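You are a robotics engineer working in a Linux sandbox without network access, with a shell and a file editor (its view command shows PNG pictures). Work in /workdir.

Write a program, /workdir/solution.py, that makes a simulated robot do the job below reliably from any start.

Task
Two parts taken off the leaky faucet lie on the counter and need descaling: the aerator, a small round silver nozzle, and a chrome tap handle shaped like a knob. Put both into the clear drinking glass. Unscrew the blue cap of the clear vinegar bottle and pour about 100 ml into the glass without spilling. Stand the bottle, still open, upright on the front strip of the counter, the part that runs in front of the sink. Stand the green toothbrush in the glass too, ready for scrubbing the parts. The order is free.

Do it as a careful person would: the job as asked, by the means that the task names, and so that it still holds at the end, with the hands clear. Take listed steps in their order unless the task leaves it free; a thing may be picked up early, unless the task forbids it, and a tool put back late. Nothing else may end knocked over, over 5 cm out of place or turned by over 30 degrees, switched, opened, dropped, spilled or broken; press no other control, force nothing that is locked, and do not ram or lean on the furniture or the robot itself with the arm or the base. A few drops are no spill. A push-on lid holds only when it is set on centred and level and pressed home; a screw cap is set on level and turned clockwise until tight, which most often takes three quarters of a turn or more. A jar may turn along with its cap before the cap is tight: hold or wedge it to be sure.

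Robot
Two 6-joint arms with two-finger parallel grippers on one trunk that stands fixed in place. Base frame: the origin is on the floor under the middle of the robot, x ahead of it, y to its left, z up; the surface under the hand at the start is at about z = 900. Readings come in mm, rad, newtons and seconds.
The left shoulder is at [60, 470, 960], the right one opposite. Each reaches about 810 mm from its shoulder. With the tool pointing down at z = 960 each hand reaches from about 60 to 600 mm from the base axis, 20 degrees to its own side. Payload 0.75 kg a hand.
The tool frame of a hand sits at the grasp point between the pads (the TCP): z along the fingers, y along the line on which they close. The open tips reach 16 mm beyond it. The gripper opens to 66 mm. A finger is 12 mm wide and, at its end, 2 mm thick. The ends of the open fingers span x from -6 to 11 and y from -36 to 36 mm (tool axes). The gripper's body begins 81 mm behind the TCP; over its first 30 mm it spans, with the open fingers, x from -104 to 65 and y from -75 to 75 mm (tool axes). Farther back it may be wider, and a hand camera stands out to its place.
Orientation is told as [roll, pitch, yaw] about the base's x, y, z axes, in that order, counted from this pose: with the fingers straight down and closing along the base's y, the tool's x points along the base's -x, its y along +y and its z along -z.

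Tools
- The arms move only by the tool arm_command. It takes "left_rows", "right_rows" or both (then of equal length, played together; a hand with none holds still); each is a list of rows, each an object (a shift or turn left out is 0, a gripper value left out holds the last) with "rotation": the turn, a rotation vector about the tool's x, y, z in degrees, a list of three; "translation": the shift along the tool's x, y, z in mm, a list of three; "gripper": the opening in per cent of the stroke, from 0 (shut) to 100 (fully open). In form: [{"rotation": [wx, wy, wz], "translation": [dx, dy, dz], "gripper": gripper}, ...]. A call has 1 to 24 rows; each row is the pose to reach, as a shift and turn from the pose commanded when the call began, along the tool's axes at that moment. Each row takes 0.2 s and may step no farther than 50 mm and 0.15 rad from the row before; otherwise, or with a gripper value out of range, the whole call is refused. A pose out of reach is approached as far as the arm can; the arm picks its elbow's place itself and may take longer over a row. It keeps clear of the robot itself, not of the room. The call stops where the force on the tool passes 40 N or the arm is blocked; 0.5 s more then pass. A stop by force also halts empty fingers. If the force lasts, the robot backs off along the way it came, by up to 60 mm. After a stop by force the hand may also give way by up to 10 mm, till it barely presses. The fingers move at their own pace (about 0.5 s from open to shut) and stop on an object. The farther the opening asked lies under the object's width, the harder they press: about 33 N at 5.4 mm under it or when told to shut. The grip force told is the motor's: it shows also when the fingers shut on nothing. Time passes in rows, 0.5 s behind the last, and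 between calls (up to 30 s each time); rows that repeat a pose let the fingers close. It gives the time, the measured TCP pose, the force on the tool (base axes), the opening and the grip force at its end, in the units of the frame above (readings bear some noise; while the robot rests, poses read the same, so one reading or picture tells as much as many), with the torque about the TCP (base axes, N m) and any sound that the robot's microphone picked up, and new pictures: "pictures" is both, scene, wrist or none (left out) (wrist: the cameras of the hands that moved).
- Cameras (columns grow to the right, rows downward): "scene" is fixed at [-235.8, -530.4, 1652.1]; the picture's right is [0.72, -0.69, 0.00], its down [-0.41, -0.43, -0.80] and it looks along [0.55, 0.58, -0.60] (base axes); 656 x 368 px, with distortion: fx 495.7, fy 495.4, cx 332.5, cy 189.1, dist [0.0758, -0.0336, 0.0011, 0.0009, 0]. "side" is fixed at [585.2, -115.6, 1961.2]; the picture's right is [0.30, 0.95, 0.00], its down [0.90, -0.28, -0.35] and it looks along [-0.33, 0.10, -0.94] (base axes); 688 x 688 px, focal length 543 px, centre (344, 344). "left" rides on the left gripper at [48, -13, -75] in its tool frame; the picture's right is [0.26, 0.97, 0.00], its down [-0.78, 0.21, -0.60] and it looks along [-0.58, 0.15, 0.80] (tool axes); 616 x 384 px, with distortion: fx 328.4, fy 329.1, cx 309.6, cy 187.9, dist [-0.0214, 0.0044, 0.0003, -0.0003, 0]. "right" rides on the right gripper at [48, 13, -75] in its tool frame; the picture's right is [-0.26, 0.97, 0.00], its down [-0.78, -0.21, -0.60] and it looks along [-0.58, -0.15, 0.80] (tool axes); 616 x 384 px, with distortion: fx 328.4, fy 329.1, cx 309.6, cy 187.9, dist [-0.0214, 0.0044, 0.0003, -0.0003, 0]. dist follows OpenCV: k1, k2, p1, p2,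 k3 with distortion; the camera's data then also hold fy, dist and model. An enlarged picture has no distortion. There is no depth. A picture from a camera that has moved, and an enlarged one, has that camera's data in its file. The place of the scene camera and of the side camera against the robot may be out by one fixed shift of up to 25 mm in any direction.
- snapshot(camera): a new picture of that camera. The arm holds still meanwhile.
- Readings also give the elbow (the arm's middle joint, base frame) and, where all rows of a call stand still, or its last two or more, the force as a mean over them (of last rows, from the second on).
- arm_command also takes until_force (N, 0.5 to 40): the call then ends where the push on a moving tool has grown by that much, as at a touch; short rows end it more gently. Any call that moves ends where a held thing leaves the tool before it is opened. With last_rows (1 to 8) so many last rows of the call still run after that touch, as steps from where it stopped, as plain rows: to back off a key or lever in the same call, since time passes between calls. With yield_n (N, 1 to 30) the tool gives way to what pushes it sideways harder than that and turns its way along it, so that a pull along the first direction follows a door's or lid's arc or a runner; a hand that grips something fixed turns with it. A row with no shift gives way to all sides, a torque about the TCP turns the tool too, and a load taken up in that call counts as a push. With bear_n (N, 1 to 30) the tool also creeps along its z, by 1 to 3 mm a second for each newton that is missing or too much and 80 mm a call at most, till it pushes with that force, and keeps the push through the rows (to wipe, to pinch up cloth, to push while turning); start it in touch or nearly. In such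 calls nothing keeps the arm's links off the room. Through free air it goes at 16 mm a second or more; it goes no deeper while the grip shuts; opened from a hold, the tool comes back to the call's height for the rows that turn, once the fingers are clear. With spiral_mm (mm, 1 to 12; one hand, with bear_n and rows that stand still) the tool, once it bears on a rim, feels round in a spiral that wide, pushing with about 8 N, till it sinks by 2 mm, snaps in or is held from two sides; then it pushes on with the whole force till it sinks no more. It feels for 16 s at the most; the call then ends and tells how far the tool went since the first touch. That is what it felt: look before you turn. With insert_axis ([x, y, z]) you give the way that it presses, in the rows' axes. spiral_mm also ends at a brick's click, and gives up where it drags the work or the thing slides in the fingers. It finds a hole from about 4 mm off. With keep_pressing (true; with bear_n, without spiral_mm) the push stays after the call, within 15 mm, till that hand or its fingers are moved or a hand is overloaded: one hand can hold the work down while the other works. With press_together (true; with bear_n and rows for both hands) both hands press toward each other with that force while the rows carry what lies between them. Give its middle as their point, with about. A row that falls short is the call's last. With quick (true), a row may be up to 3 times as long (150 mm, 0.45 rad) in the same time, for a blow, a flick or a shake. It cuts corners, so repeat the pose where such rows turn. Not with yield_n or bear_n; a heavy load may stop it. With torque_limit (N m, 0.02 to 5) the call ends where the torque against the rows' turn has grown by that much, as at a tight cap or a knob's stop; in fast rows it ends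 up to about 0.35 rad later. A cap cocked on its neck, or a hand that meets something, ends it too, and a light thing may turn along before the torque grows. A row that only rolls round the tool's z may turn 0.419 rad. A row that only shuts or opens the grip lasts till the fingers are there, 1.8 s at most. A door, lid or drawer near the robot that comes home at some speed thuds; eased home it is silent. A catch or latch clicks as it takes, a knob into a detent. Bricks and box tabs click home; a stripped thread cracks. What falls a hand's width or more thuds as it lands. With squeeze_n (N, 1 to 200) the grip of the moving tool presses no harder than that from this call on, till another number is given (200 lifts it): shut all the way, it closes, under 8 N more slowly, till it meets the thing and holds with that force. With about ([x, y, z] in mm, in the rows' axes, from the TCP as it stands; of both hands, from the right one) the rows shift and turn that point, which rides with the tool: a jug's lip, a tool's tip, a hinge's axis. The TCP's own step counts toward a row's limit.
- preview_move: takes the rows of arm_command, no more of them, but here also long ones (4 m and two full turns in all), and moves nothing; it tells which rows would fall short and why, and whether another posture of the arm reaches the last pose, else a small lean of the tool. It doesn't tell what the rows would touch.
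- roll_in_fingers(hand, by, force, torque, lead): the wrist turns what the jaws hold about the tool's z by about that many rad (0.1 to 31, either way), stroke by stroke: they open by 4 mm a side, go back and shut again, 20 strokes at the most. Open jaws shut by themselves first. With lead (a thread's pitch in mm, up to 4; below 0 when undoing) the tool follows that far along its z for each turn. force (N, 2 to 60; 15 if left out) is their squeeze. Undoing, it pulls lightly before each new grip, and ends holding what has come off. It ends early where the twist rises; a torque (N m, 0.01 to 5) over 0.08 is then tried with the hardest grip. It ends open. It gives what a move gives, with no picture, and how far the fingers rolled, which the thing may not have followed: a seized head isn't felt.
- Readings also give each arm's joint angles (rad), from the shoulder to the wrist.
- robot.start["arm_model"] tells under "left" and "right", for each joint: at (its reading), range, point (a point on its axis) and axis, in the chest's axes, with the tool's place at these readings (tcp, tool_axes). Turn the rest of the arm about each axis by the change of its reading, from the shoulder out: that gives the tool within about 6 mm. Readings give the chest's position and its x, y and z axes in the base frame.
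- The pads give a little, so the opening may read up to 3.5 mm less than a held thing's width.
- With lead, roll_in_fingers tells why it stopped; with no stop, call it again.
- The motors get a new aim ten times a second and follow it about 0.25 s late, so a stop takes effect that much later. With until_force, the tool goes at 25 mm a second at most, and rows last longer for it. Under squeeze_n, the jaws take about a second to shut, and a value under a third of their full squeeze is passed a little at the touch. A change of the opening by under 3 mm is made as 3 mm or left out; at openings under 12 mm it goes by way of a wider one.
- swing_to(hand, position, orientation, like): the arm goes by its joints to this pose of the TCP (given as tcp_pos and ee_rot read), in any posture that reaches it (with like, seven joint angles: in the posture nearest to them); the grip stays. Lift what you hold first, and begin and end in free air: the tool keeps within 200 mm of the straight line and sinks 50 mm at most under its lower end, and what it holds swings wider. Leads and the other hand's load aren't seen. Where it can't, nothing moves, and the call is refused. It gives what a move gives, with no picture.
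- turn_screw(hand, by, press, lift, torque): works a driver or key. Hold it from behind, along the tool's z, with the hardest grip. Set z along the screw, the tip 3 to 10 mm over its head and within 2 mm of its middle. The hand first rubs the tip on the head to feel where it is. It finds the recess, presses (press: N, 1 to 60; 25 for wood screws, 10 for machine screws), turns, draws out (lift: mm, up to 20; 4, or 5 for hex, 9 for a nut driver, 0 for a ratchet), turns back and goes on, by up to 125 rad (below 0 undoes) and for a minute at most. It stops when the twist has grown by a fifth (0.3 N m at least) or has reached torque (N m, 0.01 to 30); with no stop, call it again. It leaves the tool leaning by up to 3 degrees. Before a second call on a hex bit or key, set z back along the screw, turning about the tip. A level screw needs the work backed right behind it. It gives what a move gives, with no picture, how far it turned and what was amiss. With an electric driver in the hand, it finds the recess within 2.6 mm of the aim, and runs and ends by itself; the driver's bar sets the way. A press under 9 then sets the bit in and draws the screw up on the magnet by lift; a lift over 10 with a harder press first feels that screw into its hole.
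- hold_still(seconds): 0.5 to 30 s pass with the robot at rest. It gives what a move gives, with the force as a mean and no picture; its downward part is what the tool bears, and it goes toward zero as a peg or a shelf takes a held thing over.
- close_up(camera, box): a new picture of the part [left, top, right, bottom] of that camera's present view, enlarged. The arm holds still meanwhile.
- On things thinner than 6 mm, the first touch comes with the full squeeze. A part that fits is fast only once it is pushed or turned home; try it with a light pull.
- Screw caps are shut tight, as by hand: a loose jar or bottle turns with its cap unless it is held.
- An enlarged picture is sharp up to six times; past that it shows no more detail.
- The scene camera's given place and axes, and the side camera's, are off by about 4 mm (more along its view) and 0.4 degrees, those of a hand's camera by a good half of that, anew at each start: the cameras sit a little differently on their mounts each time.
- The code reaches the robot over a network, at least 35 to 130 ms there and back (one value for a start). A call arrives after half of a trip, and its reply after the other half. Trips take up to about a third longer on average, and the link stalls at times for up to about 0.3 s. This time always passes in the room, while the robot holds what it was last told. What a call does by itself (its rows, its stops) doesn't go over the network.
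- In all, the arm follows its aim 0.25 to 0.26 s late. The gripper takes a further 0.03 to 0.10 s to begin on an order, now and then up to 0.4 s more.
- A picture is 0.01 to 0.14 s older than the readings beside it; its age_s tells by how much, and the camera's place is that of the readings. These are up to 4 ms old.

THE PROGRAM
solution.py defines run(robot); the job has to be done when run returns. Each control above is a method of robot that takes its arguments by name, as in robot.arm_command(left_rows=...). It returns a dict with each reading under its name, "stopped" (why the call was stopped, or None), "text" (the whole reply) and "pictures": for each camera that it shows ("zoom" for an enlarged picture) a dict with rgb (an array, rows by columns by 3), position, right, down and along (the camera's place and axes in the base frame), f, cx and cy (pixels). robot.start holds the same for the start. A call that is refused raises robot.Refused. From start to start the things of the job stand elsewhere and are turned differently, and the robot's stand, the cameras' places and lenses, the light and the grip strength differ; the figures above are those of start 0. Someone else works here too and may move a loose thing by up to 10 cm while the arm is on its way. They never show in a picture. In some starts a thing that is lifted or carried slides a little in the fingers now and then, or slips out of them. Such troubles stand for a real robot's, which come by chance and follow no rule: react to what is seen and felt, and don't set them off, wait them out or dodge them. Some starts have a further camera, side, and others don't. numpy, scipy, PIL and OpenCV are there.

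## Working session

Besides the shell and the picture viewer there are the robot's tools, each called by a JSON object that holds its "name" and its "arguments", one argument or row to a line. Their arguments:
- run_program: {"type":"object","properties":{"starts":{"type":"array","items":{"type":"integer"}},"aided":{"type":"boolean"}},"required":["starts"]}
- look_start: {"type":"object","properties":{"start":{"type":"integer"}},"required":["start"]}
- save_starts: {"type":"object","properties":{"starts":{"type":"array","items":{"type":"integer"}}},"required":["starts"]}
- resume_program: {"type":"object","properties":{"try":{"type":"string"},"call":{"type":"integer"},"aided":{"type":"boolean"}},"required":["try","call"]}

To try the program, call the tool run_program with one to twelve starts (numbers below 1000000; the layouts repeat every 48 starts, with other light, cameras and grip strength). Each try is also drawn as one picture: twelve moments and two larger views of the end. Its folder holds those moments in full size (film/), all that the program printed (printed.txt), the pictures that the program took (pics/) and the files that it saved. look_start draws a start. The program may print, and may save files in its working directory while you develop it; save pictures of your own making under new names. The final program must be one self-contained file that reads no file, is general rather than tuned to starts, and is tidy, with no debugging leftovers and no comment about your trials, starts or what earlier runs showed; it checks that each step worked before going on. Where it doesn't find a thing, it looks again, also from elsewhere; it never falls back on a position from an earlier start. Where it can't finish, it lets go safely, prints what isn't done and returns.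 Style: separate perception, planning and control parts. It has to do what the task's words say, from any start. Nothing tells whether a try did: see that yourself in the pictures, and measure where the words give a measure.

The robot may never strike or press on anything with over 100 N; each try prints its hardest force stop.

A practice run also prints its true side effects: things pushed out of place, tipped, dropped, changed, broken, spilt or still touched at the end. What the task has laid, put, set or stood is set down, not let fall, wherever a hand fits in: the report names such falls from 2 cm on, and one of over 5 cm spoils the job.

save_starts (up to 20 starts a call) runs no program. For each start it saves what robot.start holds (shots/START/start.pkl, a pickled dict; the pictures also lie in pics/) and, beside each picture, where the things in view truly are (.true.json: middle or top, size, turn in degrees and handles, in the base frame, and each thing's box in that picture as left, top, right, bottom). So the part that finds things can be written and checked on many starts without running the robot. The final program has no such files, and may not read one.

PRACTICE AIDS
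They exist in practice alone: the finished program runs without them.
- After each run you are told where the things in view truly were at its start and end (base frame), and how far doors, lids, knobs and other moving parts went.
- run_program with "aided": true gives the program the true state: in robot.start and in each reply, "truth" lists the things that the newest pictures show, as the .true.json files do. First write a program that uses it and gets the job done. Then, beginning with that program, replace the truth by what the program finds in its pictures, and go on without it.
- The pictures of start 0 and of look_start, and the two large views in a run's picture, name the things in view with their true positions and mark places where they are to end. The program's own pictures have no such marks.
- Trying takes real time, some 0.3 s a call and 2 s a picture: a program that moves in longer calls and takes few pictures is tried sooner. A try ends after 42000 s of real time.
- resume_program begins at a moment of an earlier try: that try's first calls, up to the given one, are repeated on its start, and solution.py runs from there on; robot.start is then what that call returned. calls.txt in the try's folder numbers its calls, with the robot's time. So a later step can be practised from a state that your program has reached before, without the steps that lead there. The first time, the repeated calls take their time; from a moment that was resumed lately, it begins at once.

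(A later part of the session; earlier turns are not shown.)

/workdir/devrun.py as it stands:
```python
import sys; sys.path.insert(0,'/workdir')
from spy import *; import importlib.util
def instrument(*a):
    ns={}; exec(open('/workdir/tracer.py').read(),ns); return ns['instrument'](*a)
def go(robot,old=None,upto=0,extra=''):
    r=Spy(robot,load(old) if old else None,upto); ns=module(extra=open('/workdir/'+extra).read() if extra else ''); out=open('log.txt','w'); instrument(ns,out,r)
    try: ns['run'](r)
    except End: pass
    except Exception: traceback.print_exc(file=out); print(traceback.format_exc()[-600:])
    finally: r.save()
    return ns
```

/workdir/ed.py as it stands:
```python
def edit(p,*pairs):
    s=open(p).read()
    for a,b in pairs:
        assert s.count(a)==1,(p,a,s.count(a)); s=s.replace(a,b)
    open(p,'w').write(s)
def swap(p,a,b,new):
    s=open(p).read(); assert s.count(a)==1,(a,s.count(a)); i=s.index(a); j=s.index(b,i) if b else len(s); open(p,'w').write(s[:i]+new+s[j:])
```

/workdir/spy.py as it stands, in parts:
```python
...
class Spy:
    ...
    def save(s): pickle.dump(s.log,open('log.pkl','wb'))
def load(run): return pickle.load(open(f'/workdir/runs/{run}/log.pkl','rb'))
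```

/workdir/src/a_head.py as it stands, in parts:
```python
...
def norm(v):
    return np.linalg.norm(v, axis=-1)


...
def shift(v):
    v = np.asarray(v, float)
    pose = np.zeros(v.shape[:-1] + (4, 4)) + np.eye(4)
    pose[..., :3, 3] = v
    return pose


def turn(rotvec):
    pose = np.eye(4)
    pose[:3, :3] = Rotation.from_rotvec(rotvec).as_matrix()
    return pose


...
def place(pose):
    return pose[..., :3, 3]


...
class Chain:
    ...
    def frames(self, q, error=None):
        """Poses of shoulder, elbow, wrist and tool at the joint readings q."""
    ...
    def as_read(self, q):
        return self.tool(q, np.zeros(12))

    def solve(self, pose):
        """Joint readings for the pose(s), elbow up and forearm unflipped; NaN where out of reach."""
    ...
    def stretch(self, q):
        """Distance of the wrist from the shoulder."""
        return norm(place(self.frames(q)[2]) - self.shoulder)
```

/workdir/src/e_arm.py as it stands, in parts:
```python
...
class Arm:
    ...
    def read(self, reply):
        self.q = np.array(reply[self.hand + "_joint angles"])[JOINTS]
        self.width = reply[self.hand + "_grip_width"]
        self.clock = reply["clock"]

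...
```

```bash
cd /workdir && python - <<'E'
from ed import *
edit('devrun.py',("    try: ns['run'](r)\n","    said=[]; ns['print']=lambda t:(said.append(t),ns['say']('PRINT',t))\n    try: ns['run'](r)\n"),
("    finally: r.save()","    finally: r.save(); print(' | '.join([t.replace('Setback: ','')[:70] for t in said[:-1]][:4]+[str(len(said))]+said[-1:]))"))
E
for s in 41 23; do sed -n '/take bottle/,/recover/p' runs/029_start$s/log.txt | head -36 | cut -c1-170 | tail -22; echo; done
```

```text
 #58 take bottle
  #59 grip R 66 ->  t=84 miss [2.5, -1.3, -1.9] w=66.0
  #61 swing R q[41, 25, 88, 3, -23, 0] ->  t=88 miss [-1.4, 1.6, -1.5] w=66.0
  #63 trim R ->  t=90 miss [0.4, 0.5, -0.1] w=66.0
   #64 fit_blue arr -> ([2.16, -0.26, 1.08] 0.711) 
  #64 refine bottle -> True P[613, 21, 900] yaw 0
  #65 follow R arr ->  t=92 miss [0.7, -0.6, 0.0] w=66.0
  #65 trim R ->  t=92 miss [0.7, -0.6, 0.0] w=66.0
   #66 fit_blue arr -> ([-0.06, 0.17, 1.27] 0.756) 
  #66 refine bottle -> True P[613, 21, 900] yaw 0
  #67 follow R arr ->  t=94 miss [-1.0, -0.2, -0.7] w=66.0
  #70 trim R ->  t=98 miss [-0.9, -0.8, -0.1] w=66.0
  #71 follow R arr ->  t=100 miss [-1.7, 1.2, -1.1] w=66.0
  #72 grip R 0 ->  t=102 miss [-0.1, -0.6, -0.3] w=53.4
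  #73 follow R arr ->  t=104 miss [2.0, 2.2, -29.4] w=53.4
 !! follow Setback the right arm stopped: stopped in row 2 (right hand): the force on the tool passed its limit at 40 N (the readings are from after the stop); the comman
!! uncap Setback the right arm stopped: stopped in row 2 (right hand): the force on the tool passed its limit at 40 N (the readings are from after the stop); the commande
#74 recover 

 #58 take bottle
  #59 grip R 66 ->  t=78 miss [2.5, -1.6, -1.3] w=65.9
  #61 swing R q[66, 28, 85, -1, -23, 0] ->  t=83 miss [-1.6, -1.5, -5.6] w=65.9
  #64 trim R ->  t=86 miss [-0.2, 0.6, -0.1] w=65.9
   #65 fit_blue arr -> ([-0.43, -0.72, 3.59] 0.7) 
  #65 refine bottle -> True P[374, 209, 900] yaw 0
  #66 follow R arr ->  t=88 miss [0.5, -0.6, 1.1] w=65.9
  #69 trim R ->  t=90 miss [0.2, 0.5, 0.8] w=65.9
   #70 fit_blue arr -> ([-0.31, -0.33, 3.52] 0.722) 
  #70 refine bottle -> True P[374, 209, 900] yaw 0
  #71 follow R arr ->  t=92 miss [1.6, -1.1, 1.0] w=65.9
  #74 trim R ->  t=95 miss [-0.1, -1.1, 0.5] w=65.9
  #75 follow R arr ->  t=98 miss [1.9, -1.1, 0.4] w=65.9
  #76 grip R 0 ->  t=99 miss [0.6, -0.9, -1.2] w=52.8
  #77 follow R arr ->  t=101 miss [1.8, 1.9, -29.1] w=52.8
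 !! follow Setback the right arm stopped: stopped in row 2 (right hand): the force on the tool passed its limit at 40 N (the readings are from after the stop); the comman
!! uncap Setback the right arm stopped: stopped in row 2 (right hand): the force on the tool passed its limit at 40 N (the readings are from after the stop); the commande
#78 recover 
```

```bash
cd /workdir && export OMP_NUM_THREADS=1 && cat > t1.py <<'E'
from spy import *
def show(run,lo,hi,h):
    L=load(run); print(run)
    for i in range(lo,hi):
        e=L[i]; r=e['reply']
        if isinstance(r,str): print(i,r); continue
        if h+'_wrist_force' in r and e['name'] not in('snapshot','close_up'): print(i,e['name'][:5],len(e['args'].get(h+'_rows',[])),np.array(r[h+'_tcp_pos']),'F',np.array(r[h+'_wrist_force']),'M',np.round(r[h+'_moment'],2),(r['stopped'] or '')[:22])
if __name__=='__main__':
    show('029_start41',66,84,'right'); show('029_start23',74,82,'right'); show('029_start5',72,78,'right')
    print(load('029_start41')[74]['reply']['text'])
E
python t1.py; cp t1.py forces.py; grep -E "^ *(#[0-9]+ (follow|swing|trim)|!! follow|PRINT)" runs/029_start23/log.txt | sed -n '32,62p' | cut -c1-120
```

```text
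029_start41
67 arm_c 6 [ 632.8   17.2 1087.2] F [-21.3 -19.1  -4.2] M [ 0.2 -0.3 -0. ] 
68 arm_c 2 [ 634.7   18.5 1088.4] F [-11.5 -11.5   0.9] M [-0.1  0.1  0. ] 
69 arm_c 2 [ 633.7   17.1 1083.6] F [25.3 21.7  0.1] M [-0.2  0.4  0. ] 
70 arm_c 2 [ 632.9   16.8 1087.4] F [-2.3 -2.5 -9.2] M [ 0.2 -0.3 -0. ] 
71 arm_c 12 [ 634.2   16.6 1021.2] F [2.8 3.8 6.2] M [-0.2  0.4 -0. ] 
72 arm_c 2 [ 634.9   15.6 1021.3] F [-3.2 -2.7  5.3] M [-0.3  0.5  0. ] 
73 arm_c 6 [ 636.7   18.8 1026.8] F [ 18.6  13.4 -20.5] M [ 0.3 -0.4  0. ] 
74 arm_c 21 [ 631.    22.  1025.3] F [-21. -19.  -3.] M [ 0.1 -0.2  0.1] stopped in row 2 (righ
75 hold_ 0 [ 633.2   20.  1023.7] F [-19.5 -15.4  -3. ] M [ 0.3 -0.3 -0.1] 
76 hold_ 0 [ 633.4   20.1 1023.8] F [-17.8 -12.7  -3.5] M [ 0.3 -0.3 -0. ] 
77 arm_c 5 [ 635.4   23.  1037.5] F [ 22.9  18.1 -22.4] M [ 0.2 -0.4  0. ] 
78 arm_c 21 [ 633.1   23.8 1031.2] F [-22.2 -18.8  -5. ] M [ 0.2 -0.3  0. ] stopped in row 2 (righ
79 hold_ 0 [ 633.6   23.3 1031.3] F [-13.6 -10.2  -3.7] M [ 0.1 -0.1 -0. ] 
80 hold_ 0 [ 633.9   23.4 1031.5] F [-12.8  -8.3  -2.6] M [ 0.1 -0.1 -0. ] 
81 arm_c 5 [ 634.5   27.5 1047.8] F [ 21.9  17.8 -21.1] M [ 0.3 -0.3 -0.1] 
82 arm_c 21 [ 632.3   28.9 1040.7] F [-22.2 -14.7  -6.9] M [ 0.3 -0.3 -0. ] stopped in row 2 (righ
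83 hold_ 0 [ 633.3   27.4 1041.6] F [-21.7 -13.4  -5.8] M [ 0.3 -0.3 -0.1] 
029_start23
74 arm_c 2 [ 372.7  226.4 1085.7] F [18.  33.9  0.7] M [-0.2 -0.   0. ] 
75 arm_c 12 [ 373.5  226.2 1019.3] F [2.9 6.8 5.9] M [-0.5  0.2  0.1] 
76 arm_c 2 [ 372.6  226.2 1017.8] F [-4.5 -6.4  3.3] M [ 0.2 -0.1 -0. ] 
77 arm_c 6 [ 373.6  229.5 1025.1] F [  7.3  18.2 -21. ] M [ 0.5 -0.2 -0. ] 
78 arm_c 12 [ 369.6  228.5 1024.6] F [-14.8 -30.7  -3.4] M [ 0.4 -0.2 -0. ] stopped in row 2 (righ
79 hold_ 0 [ 370.6  228.8 1022.9] F [-14.1 -28.1  -2.6] M [ 0.5 -0.1  0. ] 
80 hold_ 0 [ 370.8  228.9 1023.1] F [-13.7 -25.8  -1.2] M [ 0.4 -0.1  0. ] 
81 arm_c 5 [ 371.1  232.2 1038. ] F [  8.6  21.9 -20. ] M [ 0.5 -0.1  0. ] 
029_start5
72 arm_c 2 [ 369.   175.6 1078.8] F [10.  20.3 -4.6] M [ 0.4 -0.1  0. ] 
73 arm_c 2 [ 367.2  175.9 1079.9] F [10.  22.8 -1.8] M [-0.4  0.2 -0.1] 
74 arm_c 12 [ 368.7  175.  1015.6] F [2.1 1.9 4.7] M [-0.4  0.1  0. ] 
75 arm_c 2 [ 368.8  174.8 1014.9] F [-1.7 -3.9  4.7] M [-0.2  0.1 -0. ] 
76 arm_c 6 [ 368.9  175.6 1050.3] F [ -0.3   2.6 -14.2] M [ 0.5 -0.2 -0. ] 
77 arm_c 8 [ 215.5  132.3 1036.6] F [ 6.1 17.4 -8.7] M [ 0.5 -0.2  0. ] 
clock: 104.7
left_tcp_pos: [347.4, 453.5, 1372.1]
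left_ee_rot: [-0.168, 0.925, 2.492]
left_wrist_force: [-1.0, -0.1, -2.9]
left_moment: [0.02, -0.09, 0.02]
left_grip_width: 66.0
left_gripper_force: 0.2
left_joint angles: [-0.351, -0.34, 0.0, 1.049, 0.613, 1.655, 2.532]
left_elbow: [19.2, 455.0, 1262.9]
right_tcp_pos: [631.0, 22.0, 1025.3]
right_ee_rot: [0.888, -1.494, -0.192]
right_wrist_force: [-21.0, -19.0, -3.0]
right_moment: [0.11, -0.18, 0.06]
right_grip_width: 53.4
right_gripper_force: 32.6
right_joint angles: [0.716, 0.85, 0.0, 0.984, 0.082, -0.215, -0.021]
right_elbow: [260.1, -296.1, 1113.0]
right joints allow a turn about the tool's z of: [3.142, -3.142]
chest position: [-0.0, -0.1, 960.1]
chest axes: [[1.0, 0.0, -0.0001], [0.0, 1.0, 0.0], [0.0001, 0.0, 1.0]]
stops so far: 1, the hardest at 40 N
stopped in row 2 (right hand): the force on the tool passed its limit at 40 N (the readings are from after the stop); the commanded pose is now the measured one
 #85 follow R arr ->  t=112 miss [1.1, 2.6, -6.3] w=52.6
 !! follow Setback the right arm stopped: stopped in row 2 (right hand): the force on the tool passed its limit at 40 N 
 #89 follow R arr ->  t=118 miss [2.5, 1.3, -4.1] w=52.6
 !! follow Setback the right arm stopped: stopped in row 2 (right hand): the force on the tool passed its limit at 40 N 
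   !! follow Setback the right arm stopped: stopped in row 3 (right hand): the force on the tool passed its limit at 40 
  #96 follow R arr ->  t=127 miss [-2.5, 3.1, 2.9] w=52.6
   !! follow Setback the right arm stopped: stopped in row 2 (right hand): the force on the tool passed its limit at 40 
   !! follow Setback the right arm stopped: stopped in row 3 (right hand): the force on the tool passed its limit at 40 
   !! follow Setback the right arm stopped: stopped in row 3 (right hand): the force on the tool passed its limit at 40 
  #106 follow R arr ->  t=142 miss [-1.2, 2.5, -0.5] w=52.6
   !! follow Setback the right arm stopped: stopped in row 2 (right hand): the force on the tool passed its limit at 40 
   !! follow Setback the right arm stopped: stopped in row 3 (right hand): the force on the tool passed its limit at 40 
   !! follow Setback the right arm stopped: stopped in row 3 (right hand): the force on the tool passed its limit at 40 
  #124 follow R arr ->  t=168 miss [2.1, 1.0, 1.3] w=52.6
   !! follow Setback the right arm stopped: stopped in row 2 (right hand): the force on the tool passed its limit at 40 
  !! follow Setback the right arm stopped: stopped in row 3 (right hand): the force on the tool passed its limit at 40 N
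  !! follow Setback the right arm stopped: stopped in row 3 (right hand): the force on the tool passed its limit at 40 N
 #134 follow R arr ->  t=182 miss [0.3, 1.7, 3.7] w=52.6
  !! follow Setback the right arm stopped: stopped in row 2 (right hand): the force on the tool passed its limit at 40 N
  !! follow Setback the right arm stopped: stopped in row 3 (right hand): the force on the tool passed its limit at 40 N
   !! follow Setback the right arm stopped: stopped in row 3 (right hand): the force on the tool passed its limit at 40 
  #144 follow R arr ->  t=197 miss [-0.1, 2.4, -1.2] w=52.6
   !! follow Setback the right arm stopped: stopped in row 2 (right hand): the force on the tool passed its limit at 40 
   !! follow Setback the right arm stopped: stopped in row 3 (right hand): the force on the tool passed its limit at 40 
  #151 follow R arr ->  t=206 miss [1.9, 1.4, -2.0] w=52.6
   !! follow Setback the right arm stopped: stopped in row 2 (right hand): the force on the tool passed its limit at 40 
   #157 swing L q[65, -24, 114, -4, 49, -1] ->  t=216 miss [-0.6, 0.1, -0.1] w=46.1
    #160 swing L q[65, -6, 108, -4, 38, -1] ->  t=218 miss [1.0, -0.6, 0.9] w=46.1
      #163 follow L arr ->  t=220 miss [-3.6, 9.1, 10.9] w=46.1
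     #163 swing L q[65, 3, 105, -4, 32, -1] ->  t=220 miss [-3.6, 9.1, 10.9] w=46.1
      #165 follow L arr ->  t=220 miss [-18.6, 39.5, 53.7] w=46.1
```

```bash
cd /workdir && export OMP_NUM_THREADS=1 && cat > t1.py <<'E'
from sv import *
L=load('029_start41'); print(L[73]['args']['right_rows'][-1]); print(L[73]['reply']['text'][-330:])
for run,lo,hi in(('029_start41',70,83),('029_start23',75,92),('029_start5',74,78)):
    L=load(run); a=Arm(types.SimpleNamespace(start=L[0]['reply']),'right'); c=a.chain; print(run,c.upper,c.fore,c.hand,np.degrees(c.crank))
    for i in range(lo,hi):
        e=L[i]; r=e['reply']
        if e['name']!='arm_command': continue
        a.read(r); F=np.array(r['right_wrist_force']); fr=c.frames(a.q); ax=fr[0][:3,1]
        tq=[np.cross(place(fr[3])-place(f),F)@ax/1000 for f in fr[:3]]
        print(i,np.degrees(a.q),'span %.0f'%c.stretch(a.q),'torques',np.array(tq),np.array(e['args']['right_rows'][-1]['translation']),bool(r['stopped']))
E
python t1.py
```

```text
{'translation': [-92.09578312922145, 6.7120305364325645, -5.959479393760205], 'rotation': [-0.6850633814060151, -4.579579897213788, 0.1564490746252069]}
02]
right_grip_width: 53.4
right_gripper_force: 32.4
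right_joint angles: [0.705, 0.859, 0.0, 0.967, 0.042, -0.215, 0.021]
right_elbow: [262.9, -297.0, 1110.8]
right joints allow a turn about the tool's z of: [2.967, -3.142]
chest position: [-0.0, -0.1, 960.1]
chest axes: [[1.0, 0.0, -0.0001], [0.0, 1.0, 0.0], [0.0001, 0.0, 1.0]]
029_start41 305.88097358286274 300.036947724776 199.70573351809412 11.224584625491689
70 [40.4 45.2 52.7  2.7 -7.8  1.1] span 567 torques [6.5 4.7 1.8] [-6.9  0.8  0.2] False
71 [ 40.5  49.3  57.9   2.5 -16.8   1.2] span 556 torques [-4.4 -3.4 -1.2] [106.4 -10.    0.3] False
72 [ 40.4  49.3  57.9   3.4 -17.    0.4] span 556 torques [-4.2 -2.2 -1.1] [0. 0. 0.] False
73 [ 40.4  49.2  55.4   2.4 -12.3   1.2] span 561 torques [17.   8.1  3.9] [-92.1   6.7  -6. ] False
74 [ 41.   48.7  56.4   4.7 -12.3  -1.2] span 559 torques [0.4 4.  0.9] [ -16.9  335.4 -235.5] True
77 [40.8 48.9 53.4  4.  -9.2 -0.6] span 565 torques [19.2  8.9  4.2] [-88.6   8.4 -11.7] False
78 [41.  48.8 54.2  4.5 -9.1 -0.9] span 564 torques [1.7 4.8 1.4] [ -13.4  327.4 -235.2] True
81 [41.  48.8 50.8  4.8 -5.3 -1.5] span 570 torques [18.5  8.6  3.8] [-88.7   8.8 -14.1] False
82 [41.2 48.8 51.5  5.7 -5.2 -2.5] span 569 torques [3.1 5.3 1.8] [  -3.5  326.7 -235.7] True
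029_start23 305.894916597187 300.06862548423817 199.7043314502718 11.215776904727633
75 [ 65.7  52.6  52.7   0.  -16.4  -0.4] span 567 torques [-4.1 -3.4 -1.2] [103.2   1.4   0.1] False
76 [ 65.8  52.6  53.   -0.5 -16.6   0. ] span 566 torques [-3.  -1.  -0.7] [0. 0. 0.] False
77 [ 65.8  52.5  50.3  -0.3 -11.6  -0.4] span 571 torques [17.4  9.   4.1] [-93.8   2.2  -4.3] False
78 [ 66.1  51.8  51.6   0.4 -12.   -1.1] span 569 torques [0.4 4.2 0.9] [  24.5  104.9 -150.2] True
81 [66.1 52.  48.3 -0.7 -8.6 -0.1] span 575 torques [17.2  8.5  3.9] [-90.7   1.5  -9.8] False
82 [66.3 51.9 49.2  0.1 -8.6 -1. ] span 573 torques [1.4 4.4 1.2] [  25.2  100.2 -149. ] True
85 [66.3 51.9 45.6  0.4 -5.  -1.1] span 579 torques [17.4  8.5  3.7] [-90.9   1.2 -12.3] False
86 [66.5 51.8 46.9  0.5 -5.5 -1.3] span 577 torques [1.9 4.4 1.4] [  35.5   98.5 -150.4] True
89 [66.4 51.8 42.9  3.6 -1.5 -4.3] span 583 torques [18.2  9.1  3.7] [-90.9   2.4 -14.4] False
90 [66.6 51.9 43.8 -0.2 -1.6 -0.6] span 582 torques [3.5 5.3 2. ] [  48.2   96.  -150.3] True
029_start5 305.8949165971871 300.00554994866343 199.704631894205 11.226091600273174
74 [ 64.2  41.6  73.5  -1.6 -24.5  -2.2] span 519 torques [-3.2 -2.6 -0.9] [97.3  4.2  2.9] False
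75 [ 64.2  41.7  73.6  -1.5 -24.8  -2.3] span 518 torques [-3.6 -1.7 -0.9] [0. 0. 0.] False
76 [ 64.2  38.9  71.5  -2.5 -19.9  -1.1] span 524 torques [10.4  6.6  2.8] [-87.   -7.3  -5.1] False
77 [ 75.6  20.7  97.2   1.5 -15.5 -14.1] span 443 torques [6.8 0.6 0.9] [  19.7  124.9 -105.4] False
```

```bash
cd /workdir && export OMP_NUM_THREADS=1 && cat > leads.py <<'E'
from sv import *
import glob
def leads(run):
    L=load(run); out=[]
    for h in('left','right'):
        a=Arm(types.SimpleNamespace(start=L[0]['reply']),h); c=a.chain; c.limits=c.limits+[-.2,.2]; cmd=c.as_read(a.q)
        for i,e in enumerate(L[1:],1):
            r=e['reply']; A=e['args']
            if isinstance(r,str): continue
            if e['name']=='swing_to' and A['hand']==h: aim=np.delete(A['like'],2); cmd=c.as_read(aim)
            elif h+'_rows' in A:
                row=A[h+'_rows'][-1]; cmd=cmd@shift(row['translation'])@turn(deg(row['rotation'])); f=c.fore; c.fore=f; aim=c.solve(cmd)
            else: continue
            q0=a.q; a.read(r)
            if r['stopped']: cmd=c.as_read(a.q); continue
            if e['name']=='swing_to': continue
            fr=c.frames(a.q); ax=fr[0][:3,1]; F=np.array(r[h+'_wrist_force']); M=np.array(r[h+'_moment']); P=[place(f) for f in fr]
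            tq=[(np.cross(P[3]-p,F)/1000+M)@ax for p in P[:3]]
            rad=lambda p,o:np.cross(p-o,[0,0,-9.81e-3])@ax
            g=[.8*rad((P[0]+P[1])/2,P[0])+.8*rad((P[1]+P[2])/2,P[0])+.9*rad((P[2]+P[3])/2,P[0]), .8*rad((P[1]+P[2])/2,P[1])+.9*rad((P[2]+P[3])/2,P[1])]
            out.append((i,h=='left',50<a.width<55.5 and r[h+'_gripper_force']>15,*np.degrees(a.q-q0)[1:3],*np.degrees(aim-a.q)[1:3],*tq[:2],*g,rad(P[3],P[0]),rad(P[3],P[1]),c.stretch(a.q),norm(F)))
    return np.array(out,float)
if __name__=='__main__':
  for run in sorted(glob.glob('runs/02[89]_*')):
    D=leads(run[5:]); D=D[~np.isnan(D).any(1)]; i,left,bot,d1,d2,l1,l2,t1,t2,g1,g2,r1,r2,span,F=D.T
    for hand in(1,0):
        m=(left==hand)&(bot==0); co=np.linalg.lstsq(np.c_[l1,g1,0*g1+1][m],t1[m],rcond=None)[0]; res=t1-np.c_[l1,g1,0*g1+1]@co
        co2=np.linalg.lstsq(np.c_[l2,g2,0*g1+1][m],t2[m],rcond=None)[0]
        print(run[5:],'LR'[1-hand],'k1',co.round(2).tolist(),'sd %.2f'%res[m].std(),'k2',co2.round(2).tolist(),end=' ')
        m=(left==hand)&(bot==1)&(g1>8)&(l1<-2); 
        if m.any(): print('| bottle g,lead,d,t,res',[np.round([g1[k],l1[k],d1[k],t1[k],res[k]],1).tolist() for k in np.where(m)[0][np.argsort(-g1[m])[:2]]],end='')
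        print()
E
python leads.py
```

```text
028_start0 L k1 [-2.64, -0.54, 0.65] sd 1.45 k2 [-5.34, 0.21, -2.93] | bottle g,lead,d,t,res [[8.6, -3.9, 0.1, 9.0, 2.7], [8.6, -3.7, -0.1, 8.3, 2.6]]
028_start0 R k1 [-0.7, 0.06, -1.06] sd 1.92 k2 [-5.02, -0.22, -1.1] 
028_start1 L k1 [-3.38, -0.46, -0.31] sd 1.36 k2 [-5.61, 0.2, -2.63] 
028_start1 R k1 [-0.83, -0.14, 0.04] sd 2.72 k2 [-6.91, 1.27, -7.66] 
028_start5 L k1 [-1.23, -0.4, 0.67] sd 1.77 k2 [-6.31, -0.38, -1.06] 
028_start5 R k1 [-0.02, 0.24, -1.11] sd 2.38 k2 [-6.44, -1.77, 5.31] | bottle g,lead,d,t,res [[9.3, -3.9, -2.9, 9.2, 8.0]]
029_start19 L k1 [-1.95, -0.47, 0.68] sd 1.77 k2 [-4.53, -0.66, 0.82] | bottle g,lead,d,t,res [[8.5, -3.3, -0.5, 8.0, 4.9], [8.4, -3.4, -0.3, 7.8, 4.4]]
029_start19 R k1 [-1.09, -0.02, -0.89] sd 2.38 k2 [-6.07, -0.8, 0.86] | bottle g,lead,d,t,res [[9.8, -3.5, -0.1, 8.2, 5.5], [9.8, -3.5, -0.1, 7.6, 5.0]]
029_start2 L k1 [-2.51, -0.42, -0.11] sd 1.61 k2 [-6.02, 0.14, -2.41] 
029_start2 R k1 [-1.28, -0.21, -0.22] sd 2.42 k2 [-8.07, -0.96, 1.07] 
029_start23 L k1 [0.0, 0.44, -2.76] sd 1.86 k2 [-0.03, 2.84, -10.21] 
029_start23 R k1 [-2.48, 0.05, -1.21] sd 2.15 k2 [-2.55, 1.65, -6.97] | bottle g,lead,d,t,res [[10.3, -4.6, -0.1, 16.2, 5.4], [10.3, -4.6, -0.1, 16.2, 5.5]]
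029_start3 L k1 [-2.54, -0.48, 0.94] sd 2.07 k2 [-4.2, -0.69, 1.39] | bottle g,lead,d,t,res [[8.8, -3.8, 0.0, 10.1, 3.7], [8.8, -3.8, -0.2, 9.8, 3.6]]
029_start3 R k1 [-1.32, -0.37, 0.91] sd 2.21 k2 [-5.8, -0.53, 0.05] 
029_start41 L k1 [-1.22, -0.13, -1.16] sd 2.13 k2 [-5.83, -1.12, 1.75] 
029_start41 R k1 [-2.83, -0.35, 0.34] sd 1.09 k2 [-3.55, -0.46, 0.55] | bottle g,lead,d,t,res [[10.2, -4.8, 0.0, 16.6, 6.1], [10.2, -4.6, -0.1, 13.7, 4.0]]
029_start5 L k1 [-2.05, -0.44, -0.08] sd 1.62 k2 [-5.52, 0.21, -3.13] 
029_start5 R k1 [-1.82, -0.4, 1.31] sd 2.22 k2 [-5.38, -0.32, -0.66] | bottle g,lead,d,t,res [[9.3, -4.0, -2.8, 9.9, 5.0]]
```

```bash
cd /workdir; ls; wc -l src/*; cat src/a_head.py
```

```text
__pycache__
cal.py
cal022.pkl
dev.py
dev2.py
dev3.py
devrun.py
ed.py
exp1.py
exp2.py
fit0.py
forces.py
grid.py
ja.py
kin.py
layouts.pkl
leads.py
lg
lm.pkl
lm.py
marks.pkl
mont.py
o0.txt
o1.txt
opt_survey.py
pics
pics.py
plot.py
pv.py
reach.py
runs
sheet.py
shots
solution.py
spy.py
src
src_old1
st.py
start0
summ.py
summ2.py
sv.py
t1.py
t_cal.py
t_cal2.py
t_cal3.py
t_cal4.py
t_cal5.py
t_chain.py
t_gauge.py
t_learn.py
t_parts.py
t_plan.py
t_sink.py
tags.py
tracer.py
truecal.pkl
v
x1.py
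  237 src/a_head.py
  132 src/b_view.py
  455 src/c_find.py
  355 src/d_plan.py
  182 src/e_arm.py
  448 src/f_job.py
 1809 total
"""Descaling job: vinegar, two faucet parts and a toothbrush go into a drinking glass.

The program has four parts. Perception finds the things in the hand cameras' pictures and
calibrates the arms on them. Planning picks hands, grasps and paths that keep clear of what
stands on the counter. Control moves the soft arms. The job strings these together and checks
each step. Lengths are in mm, angles in rad, poses are 4 x 4 matrices in the base frame.
"""
import itertools
import warnings
from collections import namedtuple
from contextlib import suppress
from functools import cached_property, lru_cache, partial

import cv2
import numpy as np
from scipy import ndimage
from scipy.optimize import least_squares
from scipy.spatial import cKDTree
from scipy.spatial.distance import cdist
from scipy.spatial.transform import Rotation

deg = np.radians

COUNTER = 900.0
OPEN = 66.0
PAD = np.array([3.0, 0.0, 12.0])    # the point between the fingertips, in the tool's frame

# Solids of revolution are given as (height, radius) rows.
GLASS = np.array([(0, 31.0), (110, 36.0)])
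GLASS_WALL = 2.7
GLASS_FLOOR = COUNTER + 15.5
RIM = COUNTER + 110
BOTTLE = np.array([(0, 32.5), (135, 32.5), (145, 31), (157, 25.7), (167, 21.5), (177, 17.5), (187, 14.3),
                   (199, 14.3), (200, 16), (221, 16)])
CAP = np.array([(0, 16.0), (15, 16.0), (16, 15.0)])
AERATOR = np.array([(0, 12.5), (10, 12.5)])
KNOB = np.array([(0, 19.0), (40, 16.0), (48, 15.0)])
FIN = 29.0              # the knob's pointer, from its axis
BRUSH = (-58.0, 132.0)  # the toothbrush's tail and head, from the middle of its green grip
TAIL = np.array([(BRUSH[0], 0, 4.0)])
CAP_MIDDLE = 213.0      # heights on the bottle
COLLAR = 201.0
MOUTH = 218.0
CAP_TOP = 221.0
NECK_RADIUS = 12.5
DOSE = 100.0            # ml


class Setback(Exception):
    """A step cannot go on as planned."""


class NoPath(Setback):
    """An arm cannot get to where it was to go; it has not moved."""


# ======================================================================================
# Geometry and kinematics
# ======================================================================================

UP = np.array([0.0, 0.0, 1.0])


def norm(v):
    return np.linalg.norm(v, axis=-1)


def unit(v):
    return np.asarray(v, float) / norm(v)[..., None]


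def wrap(angle):
    return (angle + np.pi) % (2 * np.pi) - np.pi


def heading(angle):
    """Level unit vector(s) at that azimuth."""
    return np.stack([np.cos(angle), np.sin(angle), np.zeros_like(angle)], -1)


def azimuth(v):
    return np.arctan2(v[..., 1], v[..., 0])


def spin(axis, angle):
    """Pose(s) turned about the x, y or z axis (0, 1, 2)."""
    angle = np.asarray(angle, float)
    pose = np.zeros(angle.shape + (4, 4)) + np.eye(4)
    i, j = (axis + 1) % 3, (axis + 2) % 3
    pose[..., i, i] = pose[..., j, j] = np.cos(angle)
    pose[..., j, i] = np.sin(angle)
    pose[..., i, j] = -np.sin(angle)
    return pose


def shift(v):
    v = np.asarray(v, float)
    pose = np.zeros(v.shape[:-1] + (4, 4)) + np.eye(4)
    pose[..., :3, 3] = v
    return pose


def turn(rotvec):
    pose = np.eye(4)
    pose[:3, :3] = Rotation.from_rotvec(rotvec).as_matrix()
    return pose


def rotvec(pose):
    return Rotation.from_matrix(pose[..., :3, :3]).as_rotvec()


def place(pose):
    return pose[..., :3, 3]


def carry(pose, points):
    """The points (n x 3) of a body at the given pose(s)."""
    return points @ np.swapaxes(pose[..., :3, :3], -1, -2) + pose[..., None, :3, 3]


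def attitude(toward, lean, roll=0.0):
    """A tool that leans from straight down toward an azimuth and is then rolled about its z."""
    return spin(2, toward) @ spin(1, np.pi - np.asarray(lean)) @ spin(2, roll)


def between(start, end, step, angle_step=0.08):
    """Poses on the straight line from start (left out) to end."""
    move, rotation = place(end) - place(start), rotvec(inv(start) @ end)
    count = int(max(norm(move) / step, norm(rotation) / angle_step)) + 1
    return np.array([shift(move * t) @ start @ turn(rotation * t) for t in np.arange(1, count + 1) / count])


def grid(*values):
    """All combinations of the values, as one flat array each."""
    return [a.ravel() for a in np.meshgrid(*values, indexing="ij")]


def lathe(profile, count=16):
    """Points on a solid of revolution that stands on the origin."""
    height, angle = grid(np.union1d(profile[:, 0], np.arange(*profile[[0, -1], 0], 12)), np.arange(count) * 2 * np.pi / count)
    return heading(angle) * np.interp(height, *profile.T)[:, None] + UP * height[:, None]


def inv(pose):
    back = shift(-(place(pose)[..., None, :] @ pose[..., :3, :3])[..., 0, :])
    back[..., :3, :3] = np.swapaxes(pose[..., :3, :3], -1, -2)
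    return back


def standing(point, toward=0.0):
    """The pose(s) of a thing that stands on the counter under the point."""
    return shift(point * [1, 1, 0] + UP * COUNTER) @ spin(2, toward)


# A thing's origin is on the counter, under its axis; its x points along the pointer or to the brush's head.
SHAPES = {
    "bottle": lathe(BOTTLE),
    "glass": lathe(GLASS, 20),
    "cap": lathe(CAP, 8),
    "aerator": lathe(AERATOR, 8),
    "knob": np.vstack([lathe(KNOB, 12), [(22, 0, 40), (FIN, 0, 42), (FIN, 0, 47)]]),
    "toothbrush": np.stack(grid(np.linspace(*BRUSH, 20), [-6.0, 6.0], [1.0, 14.0]), -1),
}
JOINTS = [0, 1, 3, 4, 5, 6]     # the third entry of the robot's joint lists does not move


class Chain:
    """Closed-form kinematics of one arm.

    `error` holds what the six joint readings fall short by, then the turn and the shift by which
    the arm's foot sits off its given place.
    """

    def __init__(self, model, chest):
        points, at = np.array(model["point"])[JOINTS] + chest, np.array(model["at"])[JOINTS]
        self.limits = np.array(model["range"])[JOINTS]
        self.shoulder = points[1]
        upper = points[2] - points[1]
        self.upper = norm(upper)
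        self.fore = norm(points[4] - points[2])
        self.hand = norm(model["tcp"] + chest - points[4])
        axes = np.array(model["axis"])[JOINTS]
        self.signs = np.ones(6)
        self.signs[[0, 3, 5]] = np.sign([axes[0] @ UP, axes[3] @ (points[4] - points[2]), axes[5] @ model["tool_axes"][2]])
        self.crank = np.arctan2(upper @ heading(self.signs[0] * at[0]), upper[2]) - at[1]
        self.error = np.zeros(12)

    def foot(self, error):
        return shift(self.shoulder + error[9:12]) @ turn(error[6:9])

    def frames(self, q, error=None):
        """Poses of shoulder, elbow, wrist and tool at the joint readings q."""
        error = self.error if error is None else error
        a = np.moveaxis((q + error[:6]) * self.signs, -1, 0)
        shoulder = self.foot(error) @ spin(2, a[0]) @ spin(1, a[1] + self.crank)
        elbow = shoulder @ shift(UP * self.upper) @ spin(1, a[2] - self.crank)
        wrist = elbow @ shift(UP * self.fore) @ spin(2, a[3])
        return shoulder, elbow, wrist, wrist @ spin(1, a[4]) @ spin(2, a[5]) @ shift(UP * self.hand)

    def tool(self, q, error=None):
        return self.frames(q, error)[3]

    def as_read(self, q):
        return self.tool(q, np.zeros(12))

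    def solve(self, pose):
        """Joint readings for the pose(s), elbow up and forearm unflipped; NaN where out of reach."""
        pose = inv(self.foot(self.error)) @ pose
        wrist = place(pose) - self.hand * pose[..., :3, 2]
        span, toward = norm(wrist), azimuth(wrist)
        with np.errstate(invalid="ignore"):
            bend = np.arccos((span ** 2 - self.upper ** 2 - self.fore ** 2) / (2 * self.upper * self.fore))
        upper = np.arccos(wrist[..., 2] / span) - np.arctan2(self.fore * np.sin(bend), self.upper + self.fore * np.cos(bend))
        rest = spin(1, -upper - bend) @ spin(2, -toward) @ pose
        along, across = rest[..., 0, 2], rest[..., 1, 2]
        twist = np.arctan2(along * across, along ** 2 + 1e-4)
        pitch = np.arctan2(along * np.cos(twist) + across * np.sin(twist), rest[..., 2, 2])
        rest = spin(1, -pitch) @ spin(2, -twist) @ rest
        roll = np.arctan2(rest[..., 1, 0], rest[..., 0, 0])
        angles = np.stack([toward, upper - self.crank, bend + self.crank, twist, pitch, roll], -1)
        q = wrap(angles * self.signs - self.error[:6])
        inside = ((q > self.limits[:, 0] + 0.06) & (q < self.limits[:, 1] - 0.06)).all(-1)
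        return np.where((inside & (span < self.upper + self.fore - 11))[..., None], q, np.nan)

    def toward(self, point):
        """Azimuth of the arm's plane through the point(s)."""
        foot = self.foot(self.error)
        return azimuth(heading(azimuth((point - place(foot)) @ foot[:3, :3])) @ foot[:3, :3].T)

    def aim(self, point, lean, roll=0.0):
        """The pose(s) with the TCP at the point and the tool in the arm's plane."""
        return shift(point) @ attitude(self.toward(point), lean, roll)

    def stretch(self, q):
        """Distance of the wrist from the shoulder."""
        return norm(place(self.frames(q)[2]) - self.shoulder)
```

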